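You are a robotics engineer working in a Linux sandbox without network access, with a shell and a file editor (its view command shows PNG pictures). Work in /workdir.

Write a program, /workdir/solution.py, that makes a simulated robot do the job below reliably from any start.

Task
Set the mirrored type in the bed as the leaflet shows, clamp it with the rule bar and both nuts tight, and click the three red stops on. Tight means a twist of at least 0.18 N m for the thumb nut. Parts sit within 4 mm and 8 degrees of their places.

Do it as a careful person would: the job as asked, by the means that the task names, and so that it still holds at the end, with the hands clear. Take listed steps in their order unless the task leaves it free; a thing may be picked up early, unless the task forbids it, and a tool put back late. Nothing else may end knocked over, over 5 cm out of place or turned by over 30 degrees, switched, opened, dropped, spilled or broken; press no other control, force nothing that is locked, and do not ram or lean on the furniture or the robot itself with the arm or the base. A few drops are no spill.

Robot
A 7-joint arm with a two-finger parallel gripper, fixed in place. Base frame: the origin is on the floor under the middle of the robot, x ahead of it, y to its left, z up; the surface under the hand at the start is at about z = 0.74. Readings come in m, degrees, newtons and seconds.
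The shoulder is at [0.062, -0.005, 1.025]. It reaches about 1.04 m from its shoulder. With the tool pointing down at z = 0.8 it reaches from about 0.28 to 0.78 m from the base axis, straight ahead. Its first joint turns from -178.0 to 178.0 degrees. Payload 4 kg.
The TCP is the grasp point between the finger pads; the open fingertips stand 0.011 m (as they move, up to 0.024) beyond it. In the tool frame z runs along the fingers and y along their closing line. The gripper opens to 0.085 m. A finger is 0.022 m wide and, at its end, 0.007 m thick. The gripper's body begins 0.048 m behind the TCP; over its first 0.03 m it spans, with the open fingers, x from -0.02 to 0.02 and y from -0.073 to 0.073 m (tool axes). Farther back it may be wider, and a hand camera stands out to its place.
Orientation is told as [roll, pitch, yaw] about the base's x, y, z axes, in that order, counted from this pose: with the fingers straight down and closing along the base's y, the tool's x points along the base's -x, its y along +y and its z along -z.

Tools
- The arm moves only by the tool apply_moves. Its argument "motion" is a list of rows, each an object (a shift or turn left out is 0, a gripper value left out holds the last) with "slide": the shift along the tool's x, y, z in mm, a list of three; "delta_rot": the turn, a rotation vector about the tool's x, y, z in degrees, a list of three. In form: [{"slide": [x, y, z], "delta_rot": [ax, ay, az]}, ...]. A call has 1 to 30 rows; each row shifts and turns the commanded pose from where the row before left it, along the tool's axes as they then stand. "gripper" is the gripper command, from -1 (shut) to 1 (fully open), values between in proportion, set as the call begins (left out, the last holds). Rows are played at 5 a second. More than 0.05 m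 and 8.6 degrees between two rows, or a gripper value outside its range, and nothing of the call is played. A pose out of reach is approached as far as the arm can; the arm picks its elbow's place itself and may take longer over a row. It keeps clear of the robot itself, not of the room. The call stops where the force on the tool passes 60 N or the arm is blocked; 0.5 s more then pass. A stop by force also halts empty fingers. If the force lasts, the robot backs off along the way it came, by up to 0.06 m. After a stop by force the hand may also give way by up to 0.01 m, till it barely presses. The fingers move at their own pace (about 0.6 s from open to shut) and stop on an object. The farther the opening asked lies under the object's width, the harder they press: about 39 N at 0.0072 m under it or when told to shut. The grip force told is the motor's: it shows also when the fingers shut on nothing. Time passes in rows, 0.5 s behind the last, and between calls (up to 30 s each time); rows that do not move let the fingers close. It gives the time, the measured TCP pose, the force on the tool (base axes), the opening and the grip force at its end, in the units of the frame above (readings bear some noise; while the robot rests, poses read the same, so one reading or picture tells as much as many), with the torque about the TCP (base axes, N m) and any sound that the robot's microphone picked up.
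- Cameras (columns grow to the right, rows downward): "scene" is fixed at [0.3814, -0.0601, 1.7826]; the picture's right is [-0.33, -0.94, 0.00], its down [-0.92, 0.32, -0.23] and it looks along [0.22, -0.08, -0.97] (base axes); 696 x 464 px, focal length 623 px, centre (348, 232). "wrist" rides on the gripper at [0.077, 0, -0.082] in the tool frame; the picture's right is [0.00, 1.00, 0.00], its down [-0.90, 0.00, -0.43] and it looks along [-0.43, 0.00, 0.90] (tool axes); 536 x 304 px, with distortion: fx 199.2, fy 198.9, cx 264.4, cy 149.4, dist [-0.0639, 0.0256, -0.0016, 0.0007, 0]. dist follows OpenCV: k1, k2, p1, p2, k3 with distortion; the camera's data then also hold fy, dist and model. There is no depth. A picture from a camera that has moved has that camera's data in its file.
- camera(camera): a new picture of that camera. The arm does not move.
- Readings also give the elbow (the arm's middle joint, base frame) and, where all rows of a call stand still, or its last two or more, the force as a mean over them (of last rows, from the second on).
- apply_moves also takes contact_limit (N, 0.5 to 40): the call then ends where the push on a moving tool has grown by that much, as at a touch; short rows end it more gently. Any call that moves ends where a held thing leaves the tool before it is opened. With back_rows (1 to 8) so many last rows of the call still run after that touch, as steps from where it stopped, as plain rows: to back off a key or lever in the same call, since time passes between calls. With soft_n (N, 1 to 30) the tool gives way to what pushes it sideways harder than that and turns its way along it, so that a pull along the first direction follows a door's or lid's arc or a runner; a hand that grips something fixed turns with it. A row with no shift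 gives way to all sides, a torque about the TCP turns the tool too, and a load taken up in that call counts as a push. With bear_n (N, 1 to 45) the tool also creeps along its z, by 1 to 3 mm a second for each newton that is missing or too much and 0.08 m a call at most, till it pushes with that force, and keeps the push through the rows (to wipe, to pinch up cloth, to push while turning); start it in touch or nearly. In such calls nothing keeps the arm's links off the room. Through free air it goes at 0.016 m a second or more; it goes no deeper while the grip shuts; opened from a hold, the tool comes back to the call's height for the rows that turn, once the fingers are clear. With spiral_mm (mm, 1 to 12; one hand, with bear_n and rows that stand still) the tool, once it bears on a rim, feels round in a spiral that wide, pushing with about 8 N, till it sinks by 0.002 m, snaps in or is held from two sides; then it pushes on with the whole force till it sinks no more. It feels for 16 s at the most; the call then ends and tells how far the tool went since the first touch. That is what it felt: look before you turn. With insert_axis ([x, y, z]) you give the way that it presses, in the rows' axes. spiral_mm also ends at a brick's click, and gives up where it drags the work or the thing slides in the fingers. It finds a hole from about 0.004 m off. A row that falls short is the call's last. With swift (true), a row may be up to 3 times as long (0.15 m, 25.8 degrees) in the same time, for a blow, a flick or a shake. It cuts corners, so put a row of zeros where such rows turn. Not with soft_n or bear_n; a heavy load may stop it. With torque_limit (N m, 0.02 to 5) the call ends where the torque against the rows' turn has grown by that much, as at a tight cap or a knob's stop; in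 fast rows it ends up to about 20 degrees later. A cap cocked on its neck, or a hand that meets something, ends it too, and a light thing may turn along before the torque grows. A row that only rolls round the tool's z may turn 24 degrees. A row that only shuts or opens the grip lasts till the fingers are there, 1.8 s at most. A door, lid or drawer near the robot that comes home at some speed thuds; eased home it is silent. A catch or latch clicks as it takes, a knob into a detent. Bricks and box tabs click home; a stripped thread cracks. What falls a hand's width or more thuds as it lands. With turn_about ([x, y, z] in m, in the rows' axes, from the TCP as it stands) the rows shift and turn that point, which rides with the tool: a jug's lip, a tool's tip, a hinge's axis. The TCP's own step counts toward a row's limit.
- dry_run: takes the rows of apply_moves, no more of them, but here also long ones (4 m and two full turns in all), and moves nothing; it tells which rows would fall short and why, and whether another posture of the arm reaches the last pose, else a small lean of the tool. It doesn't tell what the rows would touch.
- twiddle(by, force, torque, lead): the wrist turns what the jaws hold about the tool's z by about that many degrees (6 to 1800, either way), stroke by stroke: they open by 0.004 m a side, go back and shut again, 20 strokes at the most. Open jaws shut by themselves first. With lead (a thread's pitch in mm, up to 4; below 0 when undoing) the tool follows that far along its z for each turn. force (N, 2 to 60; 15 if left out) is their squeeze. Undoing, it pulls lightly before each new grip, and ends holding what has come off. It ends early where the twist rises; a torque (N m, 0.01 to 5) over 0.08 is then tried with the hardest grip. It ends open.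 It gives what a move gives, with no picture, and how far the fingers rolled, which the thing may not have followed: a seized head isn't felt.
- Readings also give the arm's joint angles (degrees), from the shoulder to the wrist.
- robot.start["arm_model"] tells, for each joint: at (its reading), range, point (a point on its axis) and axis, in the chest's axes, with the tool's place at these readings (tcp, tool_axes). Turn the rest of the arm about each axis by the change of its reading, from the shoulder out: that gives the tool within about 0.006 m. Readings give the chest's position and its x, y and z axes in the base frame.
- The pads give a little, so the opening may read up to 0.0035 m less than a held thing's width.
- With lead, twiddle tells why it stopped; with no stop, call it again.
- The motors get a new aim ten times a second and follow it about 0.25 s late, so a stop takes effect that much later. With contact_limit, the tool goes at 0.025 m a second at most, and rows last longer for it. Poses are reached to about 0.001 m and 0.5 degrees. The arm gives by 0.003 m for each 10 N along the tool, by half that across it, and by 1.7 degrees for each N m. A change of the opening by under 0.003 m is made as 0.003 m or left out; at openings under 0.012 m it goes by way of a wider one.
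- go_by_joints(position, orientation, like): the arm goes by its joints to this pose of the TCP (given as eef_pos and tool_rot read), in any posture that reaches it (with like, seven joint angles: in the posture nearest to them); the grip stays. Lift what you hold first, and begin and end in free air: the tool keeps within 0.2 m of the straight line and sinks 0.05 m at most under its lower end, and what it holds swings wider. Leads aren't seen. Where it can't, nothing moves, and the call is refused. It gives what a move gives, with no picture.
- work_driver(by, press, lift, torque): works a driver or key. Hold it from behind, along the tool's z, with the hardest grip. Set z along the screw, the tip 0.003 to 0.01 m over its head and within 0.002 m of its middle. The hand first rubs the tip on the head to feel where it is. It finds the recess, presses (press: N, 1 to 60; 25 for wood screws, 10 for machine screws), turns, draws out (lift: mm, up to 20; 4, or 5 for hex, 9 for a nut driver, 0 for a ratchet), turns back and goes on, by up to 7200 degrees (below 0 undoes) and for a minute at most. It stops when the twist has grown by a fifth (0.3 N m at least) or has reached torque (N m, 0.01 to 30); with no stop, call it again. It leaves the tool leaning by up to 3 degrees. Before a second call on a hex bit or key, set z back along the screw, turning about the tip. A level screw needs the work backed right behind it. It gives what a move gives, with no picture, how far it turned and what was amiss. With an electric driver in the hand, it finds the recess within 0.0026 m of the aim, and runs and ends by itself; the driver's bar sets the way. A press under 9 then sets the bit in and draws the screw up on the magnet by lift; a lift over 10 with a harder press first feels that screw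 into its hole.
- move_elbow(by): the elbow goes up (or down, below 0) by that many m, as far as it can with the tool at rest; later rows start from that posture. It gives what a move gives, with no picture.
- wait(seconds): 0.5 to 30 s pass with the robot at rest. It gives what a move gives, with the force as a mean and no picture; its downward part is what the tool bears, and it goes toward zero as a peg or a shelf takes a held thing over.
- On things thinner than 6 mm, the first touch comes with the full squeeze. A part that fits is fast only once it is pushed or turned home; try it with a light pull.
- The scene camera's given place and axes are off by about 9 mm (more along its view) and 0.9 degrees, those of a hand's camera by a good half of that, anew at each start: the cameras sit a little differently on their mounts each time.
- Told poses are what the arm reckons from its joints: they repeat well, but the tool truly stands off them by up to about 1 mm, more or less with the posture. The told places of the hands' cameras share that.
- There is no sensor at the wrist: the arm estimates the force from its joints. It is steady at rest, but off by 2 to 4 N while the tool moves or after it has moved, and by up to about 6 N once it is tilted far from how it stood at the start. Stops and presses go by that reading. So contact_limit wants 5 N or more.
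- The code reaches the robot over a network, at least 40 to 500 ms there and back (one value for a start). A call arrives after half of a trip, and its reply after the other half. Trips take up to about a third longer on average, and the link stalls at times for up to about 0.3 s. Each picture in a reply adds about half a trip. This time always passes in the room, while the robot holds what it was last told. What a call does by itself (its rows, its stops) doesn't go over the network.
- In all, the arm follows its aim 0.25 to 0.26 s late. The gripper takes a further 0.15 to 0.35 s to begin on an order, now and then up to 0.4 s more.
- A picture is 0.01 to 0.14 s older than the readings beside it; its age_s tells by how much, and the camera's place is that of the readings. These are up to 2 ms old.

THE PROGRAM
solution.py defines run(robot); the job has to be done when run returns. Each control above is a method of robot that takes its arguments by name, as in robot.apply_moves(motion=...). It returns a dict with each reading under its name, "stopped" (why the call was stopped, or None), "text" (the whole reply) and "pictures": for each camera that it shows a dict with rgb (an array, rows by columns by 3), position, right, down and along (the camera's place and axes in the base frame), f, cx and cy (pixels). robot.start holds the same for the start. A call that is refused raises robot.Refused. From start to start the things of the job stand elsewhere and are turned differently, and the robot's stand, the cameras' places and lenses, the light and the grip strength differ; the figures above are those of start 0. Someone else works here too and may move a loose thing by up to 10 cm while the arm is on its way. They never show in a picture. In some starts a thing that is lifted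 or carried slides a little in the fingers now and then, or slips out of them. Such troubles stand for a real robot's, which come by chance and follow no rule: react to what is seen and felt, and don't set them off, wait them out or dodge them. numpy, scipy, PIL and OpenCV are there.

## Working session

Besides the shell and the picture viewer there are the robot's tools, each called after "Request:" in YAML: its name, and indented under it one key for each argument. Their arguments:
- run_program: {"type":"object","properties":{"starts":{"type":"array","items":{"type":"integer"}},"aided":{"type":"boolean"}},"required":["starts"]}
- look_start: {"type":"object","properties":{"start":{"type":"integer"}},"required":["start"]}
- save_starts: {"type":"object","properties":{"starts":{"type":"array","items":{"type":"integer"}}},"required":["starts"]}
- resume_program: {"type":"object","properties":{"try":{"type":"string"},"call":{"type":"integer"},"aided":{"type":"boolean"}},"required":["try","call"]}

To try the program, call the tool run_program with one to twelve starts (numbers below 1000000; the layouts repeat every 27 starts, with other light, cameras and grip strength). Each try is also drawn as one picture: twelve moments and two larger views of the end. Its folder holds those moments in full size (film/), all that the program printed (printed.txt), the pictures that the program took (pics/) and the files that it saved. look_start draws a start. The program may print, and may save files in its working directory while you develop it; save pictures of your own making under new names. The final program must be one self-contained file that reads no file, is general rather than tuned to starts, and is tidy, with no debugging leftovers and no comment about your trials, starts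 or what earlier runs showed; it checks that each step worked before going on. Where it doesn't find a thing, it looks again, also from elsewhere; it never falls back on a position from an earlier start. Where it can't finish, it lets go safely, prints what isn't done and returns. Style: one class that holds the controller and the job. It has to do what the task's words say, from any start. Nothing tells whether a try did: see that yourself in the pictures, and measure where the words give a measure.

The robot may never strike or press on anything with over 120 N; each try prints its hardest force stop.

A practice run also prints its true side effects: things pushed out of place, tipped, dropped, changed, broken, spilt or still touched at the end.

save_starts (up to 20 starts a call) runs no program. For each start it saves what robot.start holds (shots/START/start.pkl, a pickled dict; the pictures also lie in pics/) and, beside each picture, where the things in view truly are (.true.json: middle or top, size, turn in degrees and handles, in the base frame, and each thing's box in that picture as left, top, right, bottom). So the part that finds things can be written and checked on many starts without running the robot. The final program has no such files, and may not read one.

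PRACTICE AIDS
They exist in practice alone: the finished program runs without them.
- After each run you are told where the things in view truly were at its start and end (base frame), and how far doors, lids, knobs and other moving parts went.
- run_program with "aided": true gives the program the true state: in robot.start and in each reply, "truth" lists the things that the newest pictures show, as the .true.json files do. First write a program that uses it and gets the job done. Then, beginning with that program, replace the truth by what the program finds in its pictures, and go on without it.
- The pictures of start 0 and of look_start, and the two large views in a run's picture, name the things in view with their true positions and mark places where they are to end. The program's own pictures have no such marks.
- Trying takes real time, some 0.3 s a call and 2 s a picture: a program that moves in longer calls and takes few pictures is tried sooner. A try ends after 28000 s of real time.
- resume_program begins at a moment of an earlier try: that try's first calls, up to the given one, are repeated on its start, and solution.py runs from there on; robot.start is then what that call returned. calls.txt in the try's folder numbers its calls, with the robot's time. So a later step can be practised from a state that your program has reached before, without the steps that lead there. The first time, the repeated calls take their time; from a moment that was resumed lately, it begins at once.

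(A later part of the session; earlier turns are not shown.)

```bash
cd /workdir/dev; cat src/f_hand.py
```

```text
    # ----------------------------------------------------------------------------------- handling

    def ease(self, tools, width, spare, things):
        """What each tool pose costs when jaws that are open by so much spare close on a width there."""
        flat = tools.reshape(-1, 4, 4)
        cost = np.where(flat[:, 2, 2] < -0.33, (flat[:, 2, 2] + 1) ** 2, np.inf)
        failures = sum((abs(flat - failed) < (0.4, 0.4, 0.4, 40)).all((1, 2)) for failed in self.failed_poses)
        cost += np.where(failures < 3, 3 * failures, np.inf)
        for back, weight in ((0, 1), (22, 1), (HOVER, 0)):
            live = np.flatnonzero(cost < np.inf)
            if len(live):
                boxes = np.vstack([hand_boxes(width + spare), hand_boxes(width if back == 0 else width + spare)[:2]])
                gap = self.clearance(flat[live] @ shift(z=-back), boxes, things)
                pads, rest = np.delete(gap, np.s_[4:13], 1).min(1), gap[:, 4:13].min(1)
                tight = np.exp(1 - np.maximum(pads, 1)) + np.exp((3 - np.maximum(rest, 3)) / 4)
                cost[live] += np.where((pads > 1) & (rest > 3), weight * tight, np.inf)
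        for back in (0, HOVER):
            live = np.flatnonzero(cost < np.inf)
            if len(live):
                cost[live] += 0.5 * self.postures(flat[live] @ shift(z=-back))[1]
        return cost.reshape(tools.shape[:-2])

    def holds(self, part, straight):
        """The best ways to take a part where it lies, for each pair of its faces and each opening of the jaws."""
        form, middle, things = part.form, middle_of(part.form, part.pose), self.things(but=[part])
        if len(form.spins) > 2:
            part.pose = part.pose @ turn(Z, bearing(part.pose[2, :3]))
        inward = np.cross(middle * (1, 1, 0), Z) / np.hypot(*middle[:2])
        # The jaws square up a part that they meet a little askew.
        askew = np.array([0] if straight or form is STOP else [0, 6, 12])
        starts = (frame(place=middle) @ turn(inward, askew) @ frame(place=-middle))[:, None] @ part.pose @ form.spins
        starts, askew = starts.reshape(-1, 4, 4), np.repeat(askew, len(form.spins))[:, None]
        holds = []
        for ways, spare in itertools.product(grasps(form, straight), (14, 8)):
            tools = starts[:, None] @ ways.poses
            costs = self.ease(tools, ways.width, spare, things) + ways.costs + (askew + 14 - spare) / 4
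            unsure = (costs < np.inf) & (askew > 0)
            if unsure.any():
                meets = self.clearance(tools[unsure], hand_boxes(ways.width + spare), [part]).min(1) < 0.5
                costs[unsure] += np.where(meets, np.inf, 0)
            good = [k for k in np.argsort(costs.min(0)) if costs[:, k].min() < np.inf]
            if good:
                holds.append(Record(width=ways.width, opening=ways.width + spare, poses=ways.poses[good],
                                    tools=tools[costs.argmin(0)[good], good], costs=costs.min(0)[good]))
        return holds

    def plan(self, part, holds, seats):
        """The best of the holds by which a part can also be put in one of the seats, if there is one."""
        best = None
        for hold in holds:
            if not best or hold.costs[0] < best.cost:
                costs = self.ease(seats[:, None] @ hold.poses, hold.width, 8, self.things(but=[part])) + hold.costs
                seat, way = np.unravel_index(costs.argmin(), costs.shape)
                if costs.min() < (best.cost if best else np.inf):
                    best = Record(cost=costs.min(), seat=seats[seat], width=hold.width, opening=hold.opening,
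                                  grip=inverse(hold.poses[way]), tool=hold.tools[way])
        return best

    def free_spots(self, part, rests, count):
        """For the level places in easy reach that have the most room: the poses in which a part fits there."""
        x, y = grid(self.board.pose[0, 3] + np.arange(-195, 100, 15), self.board.pose[1, 3] + np.arange(-390, 391, 15))
        spots = np.c_[x, y, np.zeros(len(x))]
        reach = min(np.ptp(part.form.corners, axis=0).max() / 2 + 10, 50)
        rings = np.c_[np.vstack([circle(reach, 16), circle(reach / 2, 8)]), np.zeros(24)]
        levels = self.level_at(spots[:, None] + rings)
        spots[:, 2] = levels.max(1)
        room = np.full(len(spots), 110.0)
        for thing in self.things(but=[part, self.board]):
            for low, high in thing.form.boxes:
                local = carried(inverse(thing.pose), spots)
                room = np.minimum(room, np.linalg.norm(local - np.clip(local, low, high), axis=1))
        worth = (room - 0.3 * np.maximum(abs(np.hypot(x, y) - 560) - 60, 0) - 15 * (spots[:, 2] == self.table)
                 - 0.08 * np.linalg.norm(spots - part.pose[:3, 3], axis=1))
        worth[(np.ptp(levels, axis=1) > 1) | (room < reach + 5)] = -np.inf
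        turns = np.array([turn(Z, yaw) @ rest for rest in rests for yaw in range(0, 360, 20)])
        while count and len(turns) and worth.max() > -np.inf:
            spot = spots[worth.argmax()]
            seats = laid(part.form, turns, *spot)
            fits = self.clearance(shift(z=9) @ seats, part.form.boxes, self.things(but=[part])).min(1) > 8
            worth[np.linalg.norm(spots - spot, axis=1) < (70 if fits.any() else 20)] = -np.inf
            if fits.any():
                count -= 1
                yield seats[fits]

    def plan_upright(self, part, holds):
        plans = (self.plan(part, holds, seats) for seats in self.free_spots(part, part.form.rests[:1], 3))
        return next(filter(None, plans), None)

    def plan_regrasp(self, part):
        """A way to put a part down upright in easy reach, or else so that it can be set upright from there."""
        holds, pose = self.holds(part, False), part.pose
        plan, detours = self.plan_upright(part, holds), []
        if plan:
            return plan
        for seats in self.free_spots(part, part.form.rests[1:3], 3):
            plans = filter(None, (self.plan(part, holds, some) for some in np.array_split(seats, min(len(seats), 8))))
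            for plan in sorted(plans, key=lambda plan: plan.cost)[:3]:
                part.pose = plan.seat
                onward = self.plan_upright(part, self.holds(part, False))
                part.pose = pose
                if onward:
                    return plan
                detours.append(plan)
        return detours[0] if detours else None

    def last_look(self, part):
        """Looks at a part from just over it; gives how far it lies off, or None if it is not as thought."""
        view, others = self.picture(), self.things(but=[part])
        guesses = [(part.form, part.pose)]
        if part.form.kind == "block" and lean(part.pose[:3, 2]) < 45:
            guesses += [(block.form, part.pose @ turn(Z, spin)) for block in self.blocks if block.seat is None
                        for spin in (0, 180)[block is part:3 - len(block.form.spins)]]
        fit, *rivals = [self.fit(*guess, [view], (1.5, 1.5, 1.5, 3, 3, 3), screens=others) for guess in guesses]
        offset = (middle_of(part.form, fit.pose) - middle_of(part.form, part.pose)) * (1, 1, 0)
        DBG('hover', part.name, step_of(inverse(part.pose) @ fit.pose), round(max([r.proof for r in rivals], default=0), 1), fit=fit, views=[view])
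        confirmed = part.last_seen is not None and np.linalg.norm(middle_of(part.form, part.pose) - part.last_seen) < 3
        least, lead = (0.3, 1.2) if confirmed else (0.5, 0.3)
        if fit.share < least or any(rival.proof > fit.proof + lead for rival in rivals) or np.linalg.norm(offset) > 4:
            return self.lose(part)
        if part.form is STOP and (self.bore_darkness(fit.pose, [view])[1] or 0) > 0.3:
            part.way_known = False
            return None
        if np.linalg.norm(step_of(inverse(part.pose) @ fit.pose)[3:]) > 4:
            part.pose = fit.pose
            return None
        return offset

    def pick(self, part, plan):
        """Takes a part as planned; tells whether it is in the hand."""
        self.set_opening(plan.opening)
        if not self.travel(plan.tool @ shift(z=-HOVER), [plan.tool]):
            DBG('no way')
            self.failed_poses.append(plan.tool)
            return False
        offset = self.last_look(part)
        if offset is None:
            return False
        tool = frame(place=offset) @ plan.tool
        self.move(tool @ shift(z=-24))
        self.move(tool, 5, contact_limit=9)
        self.untouched = False
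        miss = step_of(inverse(tool) @ self.tool)
        if np.linalg.norm(miss[:3]) < 2.5:
            self.set_opening(0)
            DBG('closed', miss, round(self.opening, 1), plan.width)
            if abs(self.opening + 1 - plan.width) < 3:
                slid = (inverse(self.tool) @ tool)[:3, 3] * (1, 0, 1)
                self.held, self.held_width, self.grip = part, plan.width, frame(place=slid) @ plan.grip
                if self.nudge(12 * Z, 6):
                    self.nudge(25 * Z, 15)
                return self.still_held()
            self.set_opening(plan.opening)
        DBG('missed', miss, self.reply['stopped'])
        self.failed_poses.append(plan.tool)
        self.move(self.tool @ shift(z=-HOVER))
        self.lose(part)
        return False

    def still_held(self):
        if self.held and abs(self.opening + 1 - self.held_width) > 3.5:
            DBG('dropped', self.held.name, self.opening, self.reply['stopped'])
            self.held.pose = self.tool @ self.grip
            self.lose(self.held)
            self.held = None
        return self.held is not None

    def see_held(self, view, give):
        """Measures how the part sits in the jaws, where it may have slid; tells whether it was seen."""
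        form, pose = self.held.form, view.tool @ self.grip

        def credit(fit):
            """A single view can't tell a slide along its rays, so one has to be paid for with proof."""
            slide = (middle_of(form, fit.pose) - middle_of(form, pose)) @ view.tool[:3, :3]
            turned = np.linalg.norm(step_of(inverse(pose) @ fit.pose)[3:])
            return fit.proof - abs(slide) @ (0.3, 0.3, 0.15) - 0.06 * turned

        depths, pitches = grid((0, 4, 8), (0, -12, 12))
        guesses = view.tool @ shift(z=depths) @ turn(Y, pitches) @ self.grip
        fit = max((self.fit(form, guess, [view], give) for guess in guesses), key=credit)
        DBG('held', step_of(inverse(pose) @ fit.pose), fit=fit, views=[view], grip=self.grip)
        if fit.share > 0.32:
            self.grip = inverse(view.tool) @ fit.pose
        return fit.share > 0.32

    def let_go(self):
        """Opens the jaws a little and draws the hand back."""
        part, self.held = self.held, None
        part.pose = self.tool @ self.grip
        self.set_opening(self.held_width + 8)
        self.move(self.tool @ shift(z=-15), 6)
        self.move(self.tool @ shift(z=-25))

    def lower(self, height):
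        """Goes straight down till the tool is at a height or meets something; gives how far it is still above."""
        for _ in range(3):
            before = self.tool[2, 3]
            if self.nudge((height - 0.8 - before) * Z, 3, contact_limit=6) or before - self.tool[2, 3] < 0.8:
                break
            if self.tool[2, 3] < height + 1 or not self.still_held():
                break
            self.nudge(0.5 * Z)
        return self.tool[2, 3] - height

    def put_down(self, seat):
        """Sets the held part down on a free spot; tells whether the hand is empty."""
        arrived = self.travel(shift(z=30) @ seat @ inverse(self.grip), [seat @ inverse(self.grip)])
        if self.still_held() and arrived:
            self.see_held(self.picture(), (2, 2, 2, 4, 4, 4))
            tool = seat @ inverse(self.grip)
            self.move(shift(z=8) @ tool)
            above = self.lower(tool[2, 3])
            DBG('put', round(above, 1), self.force)
            if self.still_held() and above < 5:
                part = self.held
                self.let_go()
                part.pose = shift(*(part.pose - seat)[:2, 3]) @ seat
                if 5 < lean(seat[:3, 2]) < 45:
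                    self.lose(part)
        if self.still_held():
            self.failed_poses.append(seat @ inverse(self.grip))
        return not self.held

    def set_aside(self):
        """Frees the hand: puts down what it holds, as it holds it, wherever there is room."""
        part = self.held
        up = (self.tool @ self.grip)[2, :3]
        rest = max(part.form.rests, key=lambda rest: rest[2, :3] @ up + 0.3 * rest[2, 2])
        for seats in self.free_spots(part, [rest], 4):
            costs = self.ease(shift(z=1.5) @ seats @ inverse(self.grip), self.held_width, 8, self.things())
            if costs.min() < np.inf and self.put_down(seats[costs.argmin()]):
                return
        self.lower(self.table)
        if self.still_held():
            self.let_go()
            self.lose(part)

    def fetch(self, part, seat):
        """Gets a part into the hand so that it can go to its seat in the bed; gives that seat, spun to suit."""
        for _ in range(20):
            self.seek(part)
            if part.form is STOP and not part.way_known:
                self.find_bore(part)
                continue
            plan = self.plan(part, self.holds(part, True), self.bed.pose @ seat @ part.form.spins)
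            if plan:
                if self.pick(part, plan):
                    return inverse(self.bed.pose) @ plan.seat
                continue
            plan = self.plan_regrasp(part)
            DBG('regrasp', part.name, plan and (round(plan.cost, 1), plan.width, lean(-plan.tool[:3, 2]).round(), plan.seat[:3, 3].round(), lean(plan.seat[:3, 2]).round()))
            if not plan:
                self.make_room(part)
            elif self.pick(part, plan) and not self.put_down(plan.seat):
                self.set_aside()
        raise RuntimeError(f"the {part.name} could not be taken")

    def plan_shove(self, part):
        """A pose behind a part from which the shut fingertips push it to where it can be taken, and their way."""
        pose, things, plans = part.pose, self.things(but=[part]), []
        points, middle = carried(pose, part.form.corners), middle_of(part.form, pose)
        heights, sides = grid(np.arange(points[:, 2].min() + 2, points[:, 2].max() - 2.5, 0.5), (90, -90))
        for heading in range(0, 360, 15):
            way = turn(Z, heading)[:3, 0]
            path = frame(place=np.outer((5, 15, 30), way) + 2 * Z) @ pose
            if self.clearance(path, part.form.boxes, things).min() > 0.5:
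                behind = middle + (((points - middle) @ way).min() - 11) * way
                tools = shift(*behind[:2], heights + fingertip(0)) @ turn(Z, heading + sides) @ DOWN
                costs = sum(self.ease(frame(place=far * way) @ tools, 0, 0, things) for far in (0, 17, 34))
                costs += 0.3 * (heights - heights[0]) + 0.2 * np.linalg.norm(behind - middle)
                plans.append(Record(cost=costs.min(), tool=tools[costs.argmin()], way=34 * way, end=path[-1]))
        for plan in sorted(plans, key=lambda plan: plan.cost)[:8]:
            part.pose = shift(z=-2) @ plan.end
            onward = plan.cost < np.inf and self.plan_regrasp(part)
            part.pose = pose
            if onward:
                return plan
        return None

    def make_room(self, part):
        """Pushes a part that the jaws can't get at into the open, or else moves its nearest neighbour away."""
        shove = self.plan_shove(part)
        others = [other for other in self.loose() if other is not part and other.pose is not None]
        DBG('shove', part.name, shove and (round(shove.cost, 1), shove.way.round(), shove.tool[:3, 3].round(1)))
        if shove:
            self.set_opening(0)
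            if self.travel(shift(z=30) @ shove.tool, [shove.tool]):
                self.untouched = False
                if self.lower(shove.tool[2, 3] + 0.8) < 1.5:
                    self.nudge(shove.way, 2, contact_limit=9)
                DBG('shoved', self.tool[:3, 3].round(1), self.reply['stopped'])
                self.nudge(30 * Z - 0.1 * shove.way, 8)
            self.set_opening(40)
        elif others:
            other = min(others, key=lambda other: self.clearance(part.pose[None], part.form.boxes, [other]).min())
            plan = self.plan_regrasp(other)
            if plan and self.pick(other, plan) and not self.put_down(plan.seat):
                self.set_aside()
        self.lose(part)
```

```bash
cd /workdir/dev; cat src/e_find.py src/d_see.py
```

```text
    # ------------------------------------------------------------------------------------ finding

    def overview(self):
        """Finds the bed and its board from high up."""
        level = self.table + BOARD_THICKNESS
        top = level + BED_THICKNESS
        for heading, height in ((90, 400), (270, 400), (180, 450)):
            views = [view for y in (-80, 160) for view in self.look_at((600, y, self.table), height, heading)]
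            if (views and self.locate(self.board, turn(Z, np.arange(-12, 13, 1.5)), views, (610, 50, level), (120, 280))
                    and self.locate(self.bed, turn(Z, np.arange(0, 180, 3)), views, (550, 50, top), (180, 280))):
                self.walls.pose = shift(*self.board.pose[:3, 3])
                return views
        raise RuntimeError("the bed was not found")

    def locate(self, thing, turns, views, middle, span, form=None):
        """Finds a big thing that stands on the level, within a window round the middle."""
        form = form or thing.form
        (scores, poses), = self.search([(form, frame(place=middle) @ turns)], views, np.array(middle, float), span, 4)
        fit = self.fit(form, poses[scores.argmax()], views, (8, 8, 3, 0.5, 0.5, 3), (6, 4, 3, 2))
        DBG('locate', form.kind, step_of(fit.pose).round(1), round(fit.share, 2), fit.count)
        thing.pose = fit.pose
        return fit.share > 0.3

    def calibrate(self):
        """Fits the camera's mount and the bed's pose together, to views from all round."""
        views = [view for heading, distance, slant in ((90, 200, 15), (140, 230, 35), (180, 190, 10), (220, 230, 35),
                                                       (270, 200, 15), (320, 260, 20), (40, 260, 20))
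                 for view in self.look_at(self.bed.pose[:3, 3], distance, heading, slant)]
        fits = []
        for flip in (0, 180):
            self.mount = MOUNT
            pose = prior = self.bed.pose @ turn(Z, flip)
            for reach in (14, 10, 7, 5, 3, 2, 1.5):
                matches = [self.match(BED_RIM if reach > 6 else BED, pose, view, reach) for view in views]
                pose = self.adjust(pose, matches, prior, (10, 10, 5, 0.3, 0.3, 5), reach / 3, True)
            fits.append((self.judge(BED, pose, views), self.mount))
        fit, self.mount = max(fits, key=lambda pair: pair[0].mark_share)
        DBG('calib', len(views), step_of(fit.pose).round(2), step_of(inverse(MOUNT) @ self.mount).round(2),
            [(round(f.share, 2), round(f.mark_share, 2)) for f, _ in fits], views=views)
        self.bed.pose = fit.pose
        self.table = fit.pose[2, 3] - BED_THICKNESS - BOARD_THICKNESS

    def sweep(self, reach=440, distance=215):
        """Pictures of the whole work area, from two sides."""
        x, y = self.board.pose[:2, 3]
        return [view for heading, way in ((90, 1), (270, -1)) for offset in np.arange(-reach, reach + 1, 110)
                for view in self.look_at((x + 20 * way, y + way * offset, self.table), distance, heading)]

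    def find_surroundings(self, views):
        level = shift(*self.board.pose[:2, 3], self.table + BOARD_THICKNESS) @ turn(Z, bearing(self.board.pose[:3, 0]))
        self.board.pose = self.fit(BOARD, level, views, (8, 8, 0.01, 0.01, 0.01, 2), (9, 6, 4, 2), [self.bed]).pose
        self.locate(self.leaflet, turn(Z, np.arange(-21, 22, 3)) @ turn(Y, -LEAFLET_LEAN), views,
                    self.board.pose[:3, 3] + (250, 0, -3), (90, 260), LEAFLET_FOOT)
        fit = self.fit(LEAFLET, self.leaflet.pose, views, (5, 5, 5, 2, 3, 2), (9, 6, 4, 2))
        DBG('leaflet', step_of(fit.pose).round(1), round(fit.share, 2), fit.count, step_of(self.board.pose))
        self.leaflet.pose = fit.pose

    def level_at(self, points):
        """The height of the table, the board, the bed or the forme under each point."""
        levels = np.full(points.shape[:-1], self.table)
        floors = [(self.board, 0), (self.bed, 0), (self.bar, BAR_THICKNESS), *((block, 23) for block in self.blocks)]
        for thing, top in floors:
            if thing is self.board or thing is self.bed or thing.seat is not None:
                levels = np.where(over(thing, points), thing.pose[2, 3] + top, levels)
        return levels

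    def mosaic(self, views, middle, half):
        """Maps a level window: gives its points, its colours, and how much edges of all directions crowd there."""
        steps = (np.array(half) / 1.5).astype(int)
        points = middle + 1.5 * np.dstack(np.meshgrid(*[np.arange(-n, n + 1) for n in (*steps, 0)], indexing="ij"))
        colour = crowd = total = 0
        for view in views:
            patch, known = self.from_above(view, middle, steps, 1.5)
            shade = np.log(cv2.GaussianBlur(patch, (0, 0), 0.7) + 40)
            rows, columns = (cv2.Sobel(shade, cv2.CV_32F, *order) / 8 for order in ((0, 1), (1, 0)))
            a, b, c = (rows * rows).mean(2), (rows * columns).mean(2), (columns * columns).mean(2)
            sharp = known * (a + c) / ((a + c) ** 2 + 0.03 ** 4)
            a, b, c, seen = (cv2.GaussianBlur(np.float32(layer), (0, 0), 4.7)
                             for layer in (a * sharp, b * sharp, c * sharp, known))
            ray = points - (view.tool @ self.mount)[:3, 3]
            weight = known * seen ** 4 * (ray[..., 2] ** 2 / (ray ** 2).sum(-1)) ** 2
            crowd += weight * ((a + c) / 2 - np.hypot((a - c) / 2, b))
            colour, total = colour + weight[..., None] * patch, total + weight
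        total = total + 0.05
        free = carried(inverse(self.leaflet.pose), points)
        free = (free[..., 2] > 12) | (abs(free[..., 1]) > 230)
        return points, free[..., None] * colour / total[..., None], free * crowd / total

    def best_views(self, views, point, count=4):
        """The views that show a point largest, spread over several sides."""
        round_it = point + 22 * np.array([X, Y, -X, -Y])
        rays = np.array([(view.tool @ self.mount)[:3, 3] - point for view in views])
        distance = np.linalg.norm(rays, axis=1)
        worth = np.array([self.in_sight(view, round_it)[1].mean() ** 3 for view in views]) / distance ** 2
        sides, chosen = rays / distance[:, None], []
        while len(chosen) < count and worth.max() > 1e-6:
            chosen.append(worth.argmax())
            worth = worth * np.clip(np.linalg.norm(sides - sides[chosen[-1]], axis=1), 0, 0.7)
        return [views[k] for k in chosen]

    def ways_to_lie(self, form, point):
        """The poses in which a part may rest over a point: flat on each level there, or tilted over a step."""
        ring = np.c_[circle(24, 24), np.zeros(24)]
        levels = self.level_at(point + ring)
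        yaws = turn(Z, np.arange(0, 180 if len(form.spins) > 1 else 360, 7.5))
        turns = np.concatenate([rest[None] if len(form.spins) > 2 and rest[2, 2] > 0.9 else
                                (yaws if rest[2, 2] > 0.9 else turn(Z, np.arange(0, 360, 10))) @ rest
                                for rest in form.rests[:3 if self.untouched else None]])
        poses = [laid(form, turns, *point[:2], self.table + rise) for rise in np.unique(np.round(levels - self.table))]
        uphill = (levels - levels.mean()) @ ring
        if np.ptp(levels) > 1 and uphill.any():
            axis = np.cross(uphill / np.linalg.norm(uphill), Z)
            poses += [laid(form, turn(axis, tilt) @ turns, *point[:2], levels.min() + (form.kind == "nut") * 0.1 * tilt)
                      for tilt in (14, 26, 38, 52)[:3 + (form.kind == "nut")]]
        return np.concatenate(poses)

    def identify(self, forms, point, views):
        """Fits each of the shapes to whatever lies near a point; gives the fits, the best first."""
        middle = np.r_[point[:2], self.level_at(point[None])[0] + 13]
        views = self.best_views(views, middle)
        if not views:
            return []
        results = self.search([(form, self.ways_to_lie(form, middle)) for form in forms], views, middle, (16, 16), 2)
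        fits = []
        for form, (scores, poses) in zip(forms, results):
            tried, best = [], max(rival.max() for other, (rival, _) in zip(forms, results) if other.kind == form.kind)
            for k in np.argsort(-scores)[:30]:
                if len(tried) < (4 if scores[k] > 0.85 * best else 1) and scores[k] > 0.55 * best and all(
                        np.linalg.norm(step_of(inverse(pose) @ poses[k])) > 25 for pose in tried):
                    tried.append(poses[k])
            fits += [self.fit(form, pose, views) for pose in tried]
        fits += [self.fit(fit.form, fit.pose, views, reaches=(6, 5, 4, 3, 2, 1.5))
                 for fit in sorted(fits, key=lambda fit: -fit.proof)[:5]]
        return sorted(fits, key=lambda fit: -fit.proof)

    def find_bar(self, views, points, colour):
        """Looks for the bar where a strip of its size is yellowest."""
        yellow = np.float32(np.log((colour[::2, ::2, 1] + 15) / (colour[::2, ::2, 2] + 15)))
        yellow = np.clip(yellow - np.percentile(yellow, 80), 0, 0.5)
        across, along = np.mgrid[-36:37, -36:37] * 3
        strips = [np.float32((abs(across * np.cos(a) + along * np.sin(a)) < 105)
                             & (abs(along * np.cos(a) - across * np.sin(a)) < 17))
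                  for a in np.radians(np.arange(0, 180, 4))]
        scores = np.array([cv2.filter2D(yellow, -1, strip / strip.sum(), borderType=cv2.BORDER_CONSTANT)
                           for strip in strips])
        step, row, column = np.unravel_index(scores.argmax(), scores.shape)
        point = points[2 * row, 2 * column]
        slopes, rises = ((-3, 0, 3), (0, 9, 17)) if self.untouched else ((-12, -6, 0, 6, 12), (0, 9, 21, 30, 40))
        yaws, rolls, pitches = grid(4 * step + np.arange(-6, 7, 1.5), np.arange(-40, 41, 10), slopes)
        turns = turn(Z, yaws) @ turn(Y, pitches) @ turn(X, rolls)
        poses = np.concatenate([laid(BAR, turns, *point[:2], self.table + rise) for rise in rises])
        ends = [point + way * turn(Z, 4 * step)[:3, 0] for way in (-70, 70)]
        views = [view for end in ends for view in self.best_views(views, end, 3)]
        (scores, poses), = self.search([(BAR, poses)], views, point, (20, 20), 2.5)
        fits = [self.fit(BAR, poses[k], views, (8, 5, 5, 15, 4, 4), (5, 4, 3, 2, 1.5)) for k in np.argsort(-scores)[:6]]
        return max(fits, key=lambda fit: fit.proof)

    def hue_fits(self, fit, views):
        """Whether the colour where a fit puts a part is that part's: red, grey or wooden."""
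        spots = carried(fit.pose, 0.4 * fit.form.middle + 0.6 * fit.form.corners)
        colours = [sampled(view.rgb, at[None])[0][seen] for view in views for at, seen in [self.in_sight(view, spots)]]
        red, green, blue = np.log(np.concatenate(colours).mean(0) + 15)
        fit.hue = np.round([red - green, red - blue], 2)
        return fit.form.kind == ("stop" if red - green > 0.45 else "block" if red - blue > 0.2 else "nut")

    def recognise(self, forms, point, views):
        """The believable fits of the shapes at a point, the best first."""
        views = self.best_views(views, point)
        return [fit for fit in self.identify(forms, point, views) if fit.share > 0.45 and self.hue_fits(fit, views)]

    def loose(self):
        return [part for part in self.parts if part.seat is None and part is not self.held]

    def lose(self, part):
        if part.pose is not None:
            part.last_seen = middle_of(part.form, part.pose)
        part.pose = part.seat = None
        part.way_known = part.fast = False

    def take_stock(self, views, middle, half):
        """Checks the loose parts that the views show, then looks for the missing ones in a window."""
        for part in [part for part in self.loose() if part.pose is not None]:
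            fit = self.fit(part.form, part.pose, self.best_views(views, middle_of(part.form, part.pose)) or views[:1],
                           screens=self.things(but=[part]))
            if fit.count > 0.8 * len(part.form.edges):
                part.pose = fit.pose
                if fit.share < 0.5:
                    DBG('gone', part.name, fit=fit)
                    self.lose(part)
        points, colour, crowd = self.mosaic(views, np.r_[middle[:2], self.table + 16], half)

        def covered(things):
            return np.any([(abs(carried(inverse(thing.pose), points) - thing.form.middle)
                            < np.ptp(thing.form.corners, axis=0) / 2 + 12).all(-1) for thing in things], axis=0)

        if self.bar.pose is None:
            fit = self.find_bar(views, points, colour)
            DBG('bar', fit=fit)
            self.bar.pose = fit.pose if fit.share > 0.5 else None
        crowd[covered(part for part in self.loose() if part.pose is not None)] = 0
        crowd[covered(self.seated())] *= 0.5
        crowd[self.level_at(points) > self.board.pose[2, 3]] *= 0.3 if self.untouched else 0.7
        crowd = cv2.GaussianBlur(crowd, (0, 0), 3)
        small = [part for part in self.loose() if part is not self.bar]
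        forms = list({id(part.form): part.form for part in small}.values())
        for _ in range(40):
            if crowd.max() < 0.05 or all(part.pose is not None for part in small):
                break
            point = points[np.unravel_index(crowd.argmax(), crowd.shape)]
            crowd[np.linalg.norm(points - point, axis=-1) < 14] = 0
            fits = self.recognise(forms, point, views)
            if fits and fits[0].share > 0.55 and fits[0].form.kind == "block" and not self.is_plain(fits):
                DBG('doubt', fits=fits[:3])
                fits = self.recognise(forms, middle_of(fits[0].form, fits[0].pose), self.inspect(fits[0]) or views)
            DBG('peak', point.round(), fits=fits[:2])
            missing = [part for part in small if part.pose is None]
            if fits and fits[0].form.kind == "block" and self.is_plain(fits):
                missing = [part for part in small if part.form is fits[0].form]
            fits = [fit for fit in fits if fit.share > 0.55 and fit.proof > 0.8 * fits[0].proof
                    and any(part.form is fit.form for part in missing) and self.lies_free(fit)]
            if fits:
                next(part for part in missing if part.form is fits[0].form).pose = fits[0].pose
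                crowd[covered(fits[:1])] = 0

    def seek(self, part):
        """Looks for a missing part: first round where it was, then everywhere."""
        if part.pose is None and part.last_seen is not None:
            spot = np.r_[part.last_seen[:2], self.table]
            views = self.look_round(spot, 270, 15)
            DBG('seek', part.name, spot, views=views, state=state(self))
            if views:
                self.take_stock(views, spot, (250, 250) if part is self.bar else (150, 150))
        for reach, distance in ((440, 215), (550, 260)):
            if part.pose is None:
                self.take_stock(self.sweep(reach, distance), self.board.pose[:3, 3] + (25, 0, 0), (330, reach + 80))
        if part.pose is None:
            raise RuntimeError(f"the {part.name} was not found")

    @staticmethod
    def is_plain(fits):
        """Whether the best fit of a block is good and well ahead of any other block or way round."""
        rivals = [fit.proof for fit in fits if fit.form is not fits[0].form or min(
            np.linalg.norm(step_of(inverse(fits[0].pose @ spin) @ fit.pose)[3:]) for spin in fit.form.spins) > 45]
        return fits[0].share > 0.6 and fits[0].mark_share > 0.55 and max(rivals, default=0) < 0.9 * fits[0].proof

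    def lies_free(self, fit):
        """Whether a fit has a place of its own, on or just over what lies there."""
        others = self.things(but=[self.board, self.leaflet])
        low = carried(fit.pose, fit.form.corners)[:, 2].min() - self.level_at(middle_of(fit.form, fit.pose)[None])[0]
        return self.clearance(fit.pose[None], fit.form.boxes, others).min() > -5 and low < 15

    def inspect(self, thing):
        """Close pictures of a thing, from two sides of its z axis if that points sideways."""
        middle, axis = middle_of(thing.form, thing.pose), thing.pose[:3, 2]
        aims = [(bearing(-axis) + side, 45) for side in (-25, 25)] if lean(axis) > 50 else [(120, 20), (240, 20)]
        return [view for heading, slant in [*aims, (aims[0][0] + 100, 15)]
                for view in self.look_at(middle, 140, heading, slant)]

    def bore_darkness(self, pose, views):
        """How much darker than its rim the middle of a stop's foot, and of its top, looks; None if unseen."""
        ends = []
        for z, way in ((0, -1), (STOP_HEIGHT, 1)):
            spots = carried(pose, np.c_[np.vstack([circle(1.2, 8), circle(5, 16)]), np.full(24, z)])
            shades = []
            for view in views:
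                ray = (view.tool @ self.mount)[:3, 3] - spots.mean(0)
                at, seen = self.in_sight(view, spots)
                if seen.all() and way * pose[:3, 2] @ ray > 0.4 * np.linalg.norm(ray):
                    red = sampled(view.rgb, at[None])[0, :, 0] + 10
                    shades.append(1 - red[:8].mean() / np.median(red[8:]))
            ends.append(np.mean(shades) if shades else None)
        return ends

    def find_bore(self, stop):
        """Turns a stop's pose so that its foot is the end with the bore."""
        middle, axis = middle_of(STOP, stop.pose), stop.pose[:3, 2]
        views = []
        for aside in (0, 35):
            aims = [(180, 10)] if abs(axis[2]) > 0.7 else [(bearing(axis) + aside + end, 50) for end in (0, 180)]
            views += [view for heading, slant in aims for view in self.look_at(middle, 130, heading, slant)]
            fit = self.fit(STOP, stop.pose, views) if views else None
            if not fit or fit.share < 0.5:
                return self.lose(stop)
            foot, top = (0.2 if end is None else end for end in self.bore_darkness(fit.pose, views))
            DBG('bore', foot, top, fit=fit, views=views)
            if abs(foot - top) > 0.1:
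                break
        stop.pose = fit.pose if foot > top else fit.pose @ shift(z=STOP_HEIGHT) @ turn(X, 180)
        stop.way_known = True

    # ------------------------------------------------------------------------------------- seeing

    def picture(self):
        data = self.robot.camera(camera="wrist")["pictures"]["wrist"]
        axes = Rotation.from_matrix(np.transpose([data["right"], data["down"], data["along"]])).as_matrix()
        return Record(rgb=data["rgb"].astype(np.float32), tool=frame(axes @ MOUNT[:3, :3].T, self.tool[:3, 3]),
                      opening=self.opening, focal=np.array([data["f"], data.get("fy", data["f"])]),
                      centre=np.array([data["cx"], data["cy"]]), dist=data.get("dist", np.zeros(5)))

    def look_at(self, point, distance, heading, slant=20):
        """Takes a picture of a point, as nearly as the arm can from that distance, heading and slant."""
        turns, slants, scales = grid(np.arange(-180, 180, 15), np.arange(0, 61, 10), (1, 1.25, 1.6, 2.1))
        aim = turn(Z, heading + turns) @ turn(Y, 180 - slants) @ turn(Z, 90) @ shift(z=-distance * scales)
        tools = frame(place=point) @ aim @ turn(X, -8) @ inverse(MOUNT)
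        cost = abs(turns) / 30 + abs(slants - slant) / 15 + 4 * (scales - 1) + self.postures(tools)[1]
        order = [k for k in np.argsort(cost)[:150] if cost[k] < np.inf]
        if order:
            clear = self.clearance(tools[order], hand_boxes(self.opening), self.things()).min(1) > 15
            for tool in [tool for tool in tools[order][clear] if self.raised(tool, -8)[2, 3] == tool[2, 3]][:3]:
                if self.travel(tool):
                    return [self.picture()]
        return []

    def look_round(self, point, distance, slant):
        return [view for heading in (90, 180, 270) for view in self.look_at(point, distance, heading, slant)]

    def in_sight(self, view, points, margin=3):
        """Where points of the base frame show in a view, and whether they are in it and clear of the hand."""
        at = pixels(view, carried(inverse(view.tool @ self.mount), points))
        fingers = hand_boxes(view.opening)[:8] + np.array([-1, 1])[:, None] * (1, 0, 1)
        seen = inside(view, at, margin)
        seen[seen] = ~hidden(carried(inverse(view.tool), points[seen]), self.mount[:3, 3], fingers)
        return at, seen

    def match(self, form, pose, view, reach, screens=()):
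        """Pairs a shape's edges that show in a view with the steps in colour next to them."""
        camera = view.tool @ self.mount
        edges = form.edges[showing(form, (inverse(pose) @ camera)[:3, 3])]
        points = carried(pose, edges[:, AT])
        at, seen = self.in_sight(view, points)
        for thing in screens:
            back = inverse(thing.pose)
            seen &= ~hidden(carried(back, points), (back @ camera)[:3, 3], thing.form.boxes)
        edges, at = edges[seen], at[seen]
        along = pixels(view, carried(inverse(camera) @ pose, edges[:, AT] + 0.1 * edges[:, ALONG])) - at
        normal = along[:, ::-1] * (-1, 1) / (np.linalg.norm(along, axis=1, keepdims=True) + 1e-9)
        offset, contrast = nearest_edges(view, at, normal, edges[:, SIGN], reach) if len(at) else np.zeros((2, 0))
        return Record(view=view, edges=edges, normal=normal, found=at + offset[:, None] * normal, offset=offset,
                      weight=contrast ** 2 / (contrast ** 2 + 0.03 ** 2))

    def adjust(self, pose, matches, prior, give, scale, with_mount=False):
        """Moves a pose, and on request the camera's mount, so that matched edges fall on their steps."""
        stiffness = np.diag(1 / np.square([*give, 5, 5, 5, 0.6, 0.6, 0.6]))
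        for _ in range(4):
            normal = stiffness.copy()
            pull = stiffness @ np.r_[step_of(inverse(prior) @ pose), step_of(inverse(MOUNT) @ self.mount)]
            for m in matches:
                seen_as = inverse(m.view.tool @ self.mount) @ pose
                points = carried(seen_as, m.edges[:, AT])
                miss = ((pixels(m.view, points) - m.found) * m.normal).sum(1)
                slope = np.c_[m.normal, -(m.normal * points[:, :2]).sum(1) / points[:, 2]]
                slope *= m.view.focal[0] / points[:, 2:]
                own = slope @ seen_as[:3, :3]
                rates = np.c_[own, np.radians(np.cross(m.edges[:, AT], own)),
                              -slope * with_mount, -np.radians(np.cross(points, slope)) * with_mount]
                weight = m.weight / (1 + (miss / scale) ** 2)
                normal += rates.T @ (rates * weight[:, None])
                pull += rates.T @ (weight * miss)
            step = -np.linalg.solve(normal, pull)
            pose = pose @ pose_of(step[:6])
            if with_mount:
                self.mount = self.mount @ pose_of(step[6:])
        return pose

    def judge(self, form, pose, views, screens=()):
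        """The shares of a shape's plain edges and of its marks that the views bear out."""
        matches = [self.match(form, pose, view, 2, screens) for view in views]
        hits = np.concatenate([m.weight * np.exp(-0.5 * (m.offset / 0.8) ** 2) for m in matches])
        marks = np.concatenate([m.edges[:, MARK] for m in matches]) > 0
        return Record(form=form, pose=pose, count=len(hits), share=hits.sum() / (len(hits) + 10),
                      mark_share=hits[marks].sum() / (marks.sum() + 5),
                      proof=(hits - 0.25).sum() / np.sqrt(len(hits) + 10))

    def fit(self, form, pose, views, give=(5, 5, 5, 15, 15, 15), reaches=(4, 3, 2, 1.5), screens=()):
        """Refines a pose; give tells how far it may be off along and about the shape's own axes."""
        prior = pose
        for reach in reaches:
            matches = [self.match(form, pose, view, reach, screens) for view in views]
            pose = self.adjust(pose, matches, prior, give, reach / 3)
        return self.judge(form, pose, views, screens)

    def from_above(self, view, middle, half, size):
        """A view laid onto the level plane through a point; rows run along x and columns along y."""
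        x, y = np.meshgrid(*[middle[k] + size * np.arange(-half[k], half[k] + 1) for k in (0, 1)], indexing="ij")
        points = np.dstack([x, y, np.full(x.shape, middle[2])])
        at = pixels(view, carried(inverse(view.tool @ self.mount), points))
        coarse = self.in_sight(view, points[::4, ::4].reshape(-1, 3))[1].reshape(x[::4, ::4].shape)
        known = cv2.erode(coarse.astype(np.uint8), np.ones((3, 3), np.uint8))
        return sampled(view.rgb, at), cv2.resize(known, x.shape[::-1], interpolation=cv2.INTER_NEAREST)

    def search(self, guesses, views, middle, span, size):
        """Slides each guess, a shape with poses, over a level window; gives each pose's best score and place."""
        steps = np.ceil(np.array(span) / size).astype(int)
        border = int(max(np.linalg.norm(carried(poses, form.corners) - middle, axis=-1).max()
                         for form, poses in guesses) * 1.4 / size) + 2
        totals = [np.zeros((len(poses), *(2 * steps + 1)), np.float32) for _, poses in guesses]
        counts = [np.zeros(len(poses)) for _, poses in guesses]
        for view in views:
            maps = edge_maps(*self.from_above(view, middle, 2 * (steps + border), size / 2))
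            windows = sliding_window_view(maps, 2 * steps + 1, axis=(1, 2))
            eye = (view.tool @ self.mount)[:3, 3]
            for (form, poses), total, count in zip(guesses, totals, counts):
                shows = showing(form, carried(inverse(poses), eye[None])[:, 0])
                rays = [carried(poses, form.edges[:, AT] + k * form.edges[:, ALONG]) - eye for k in (0, 0.1)]
                at, ahead = [(eye - middle + ray * (middle[2] - eye[2]) / ray[..., 2:])[..., :2] for ray in rays]
                layer = np.round((bearing(ahead - at) - np.where(form.edges[:, SIGN] < 0, -90, 90)) / 22.5) % 16
                layer = (layer + 16 * abs(form.edges[:, SIGN])).astype(int)
                cell = np.clip(np.round(at / size).astype(int) + border, 0, 2 * border)
                for k, shown in enumerate(shows):
                    total[k] += windows[layer[k, shown], cell[k, shown, 0], cell[k, shown, 1]].sum(0)
                count += shows.sum(1)
        results = []
        for (form, poses), total, count in zip(guesses, totals, counts):
            flat = total.reshape(len(poses), -1)
            offset = (np.transpose(np.unravel_index(flat.argmax(1), total.shape[1:])) - steps) * size
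            results.append((flat.max(1) / np.sqrt(count + 20), shift(*offset.T) @ poses))
        return results
```

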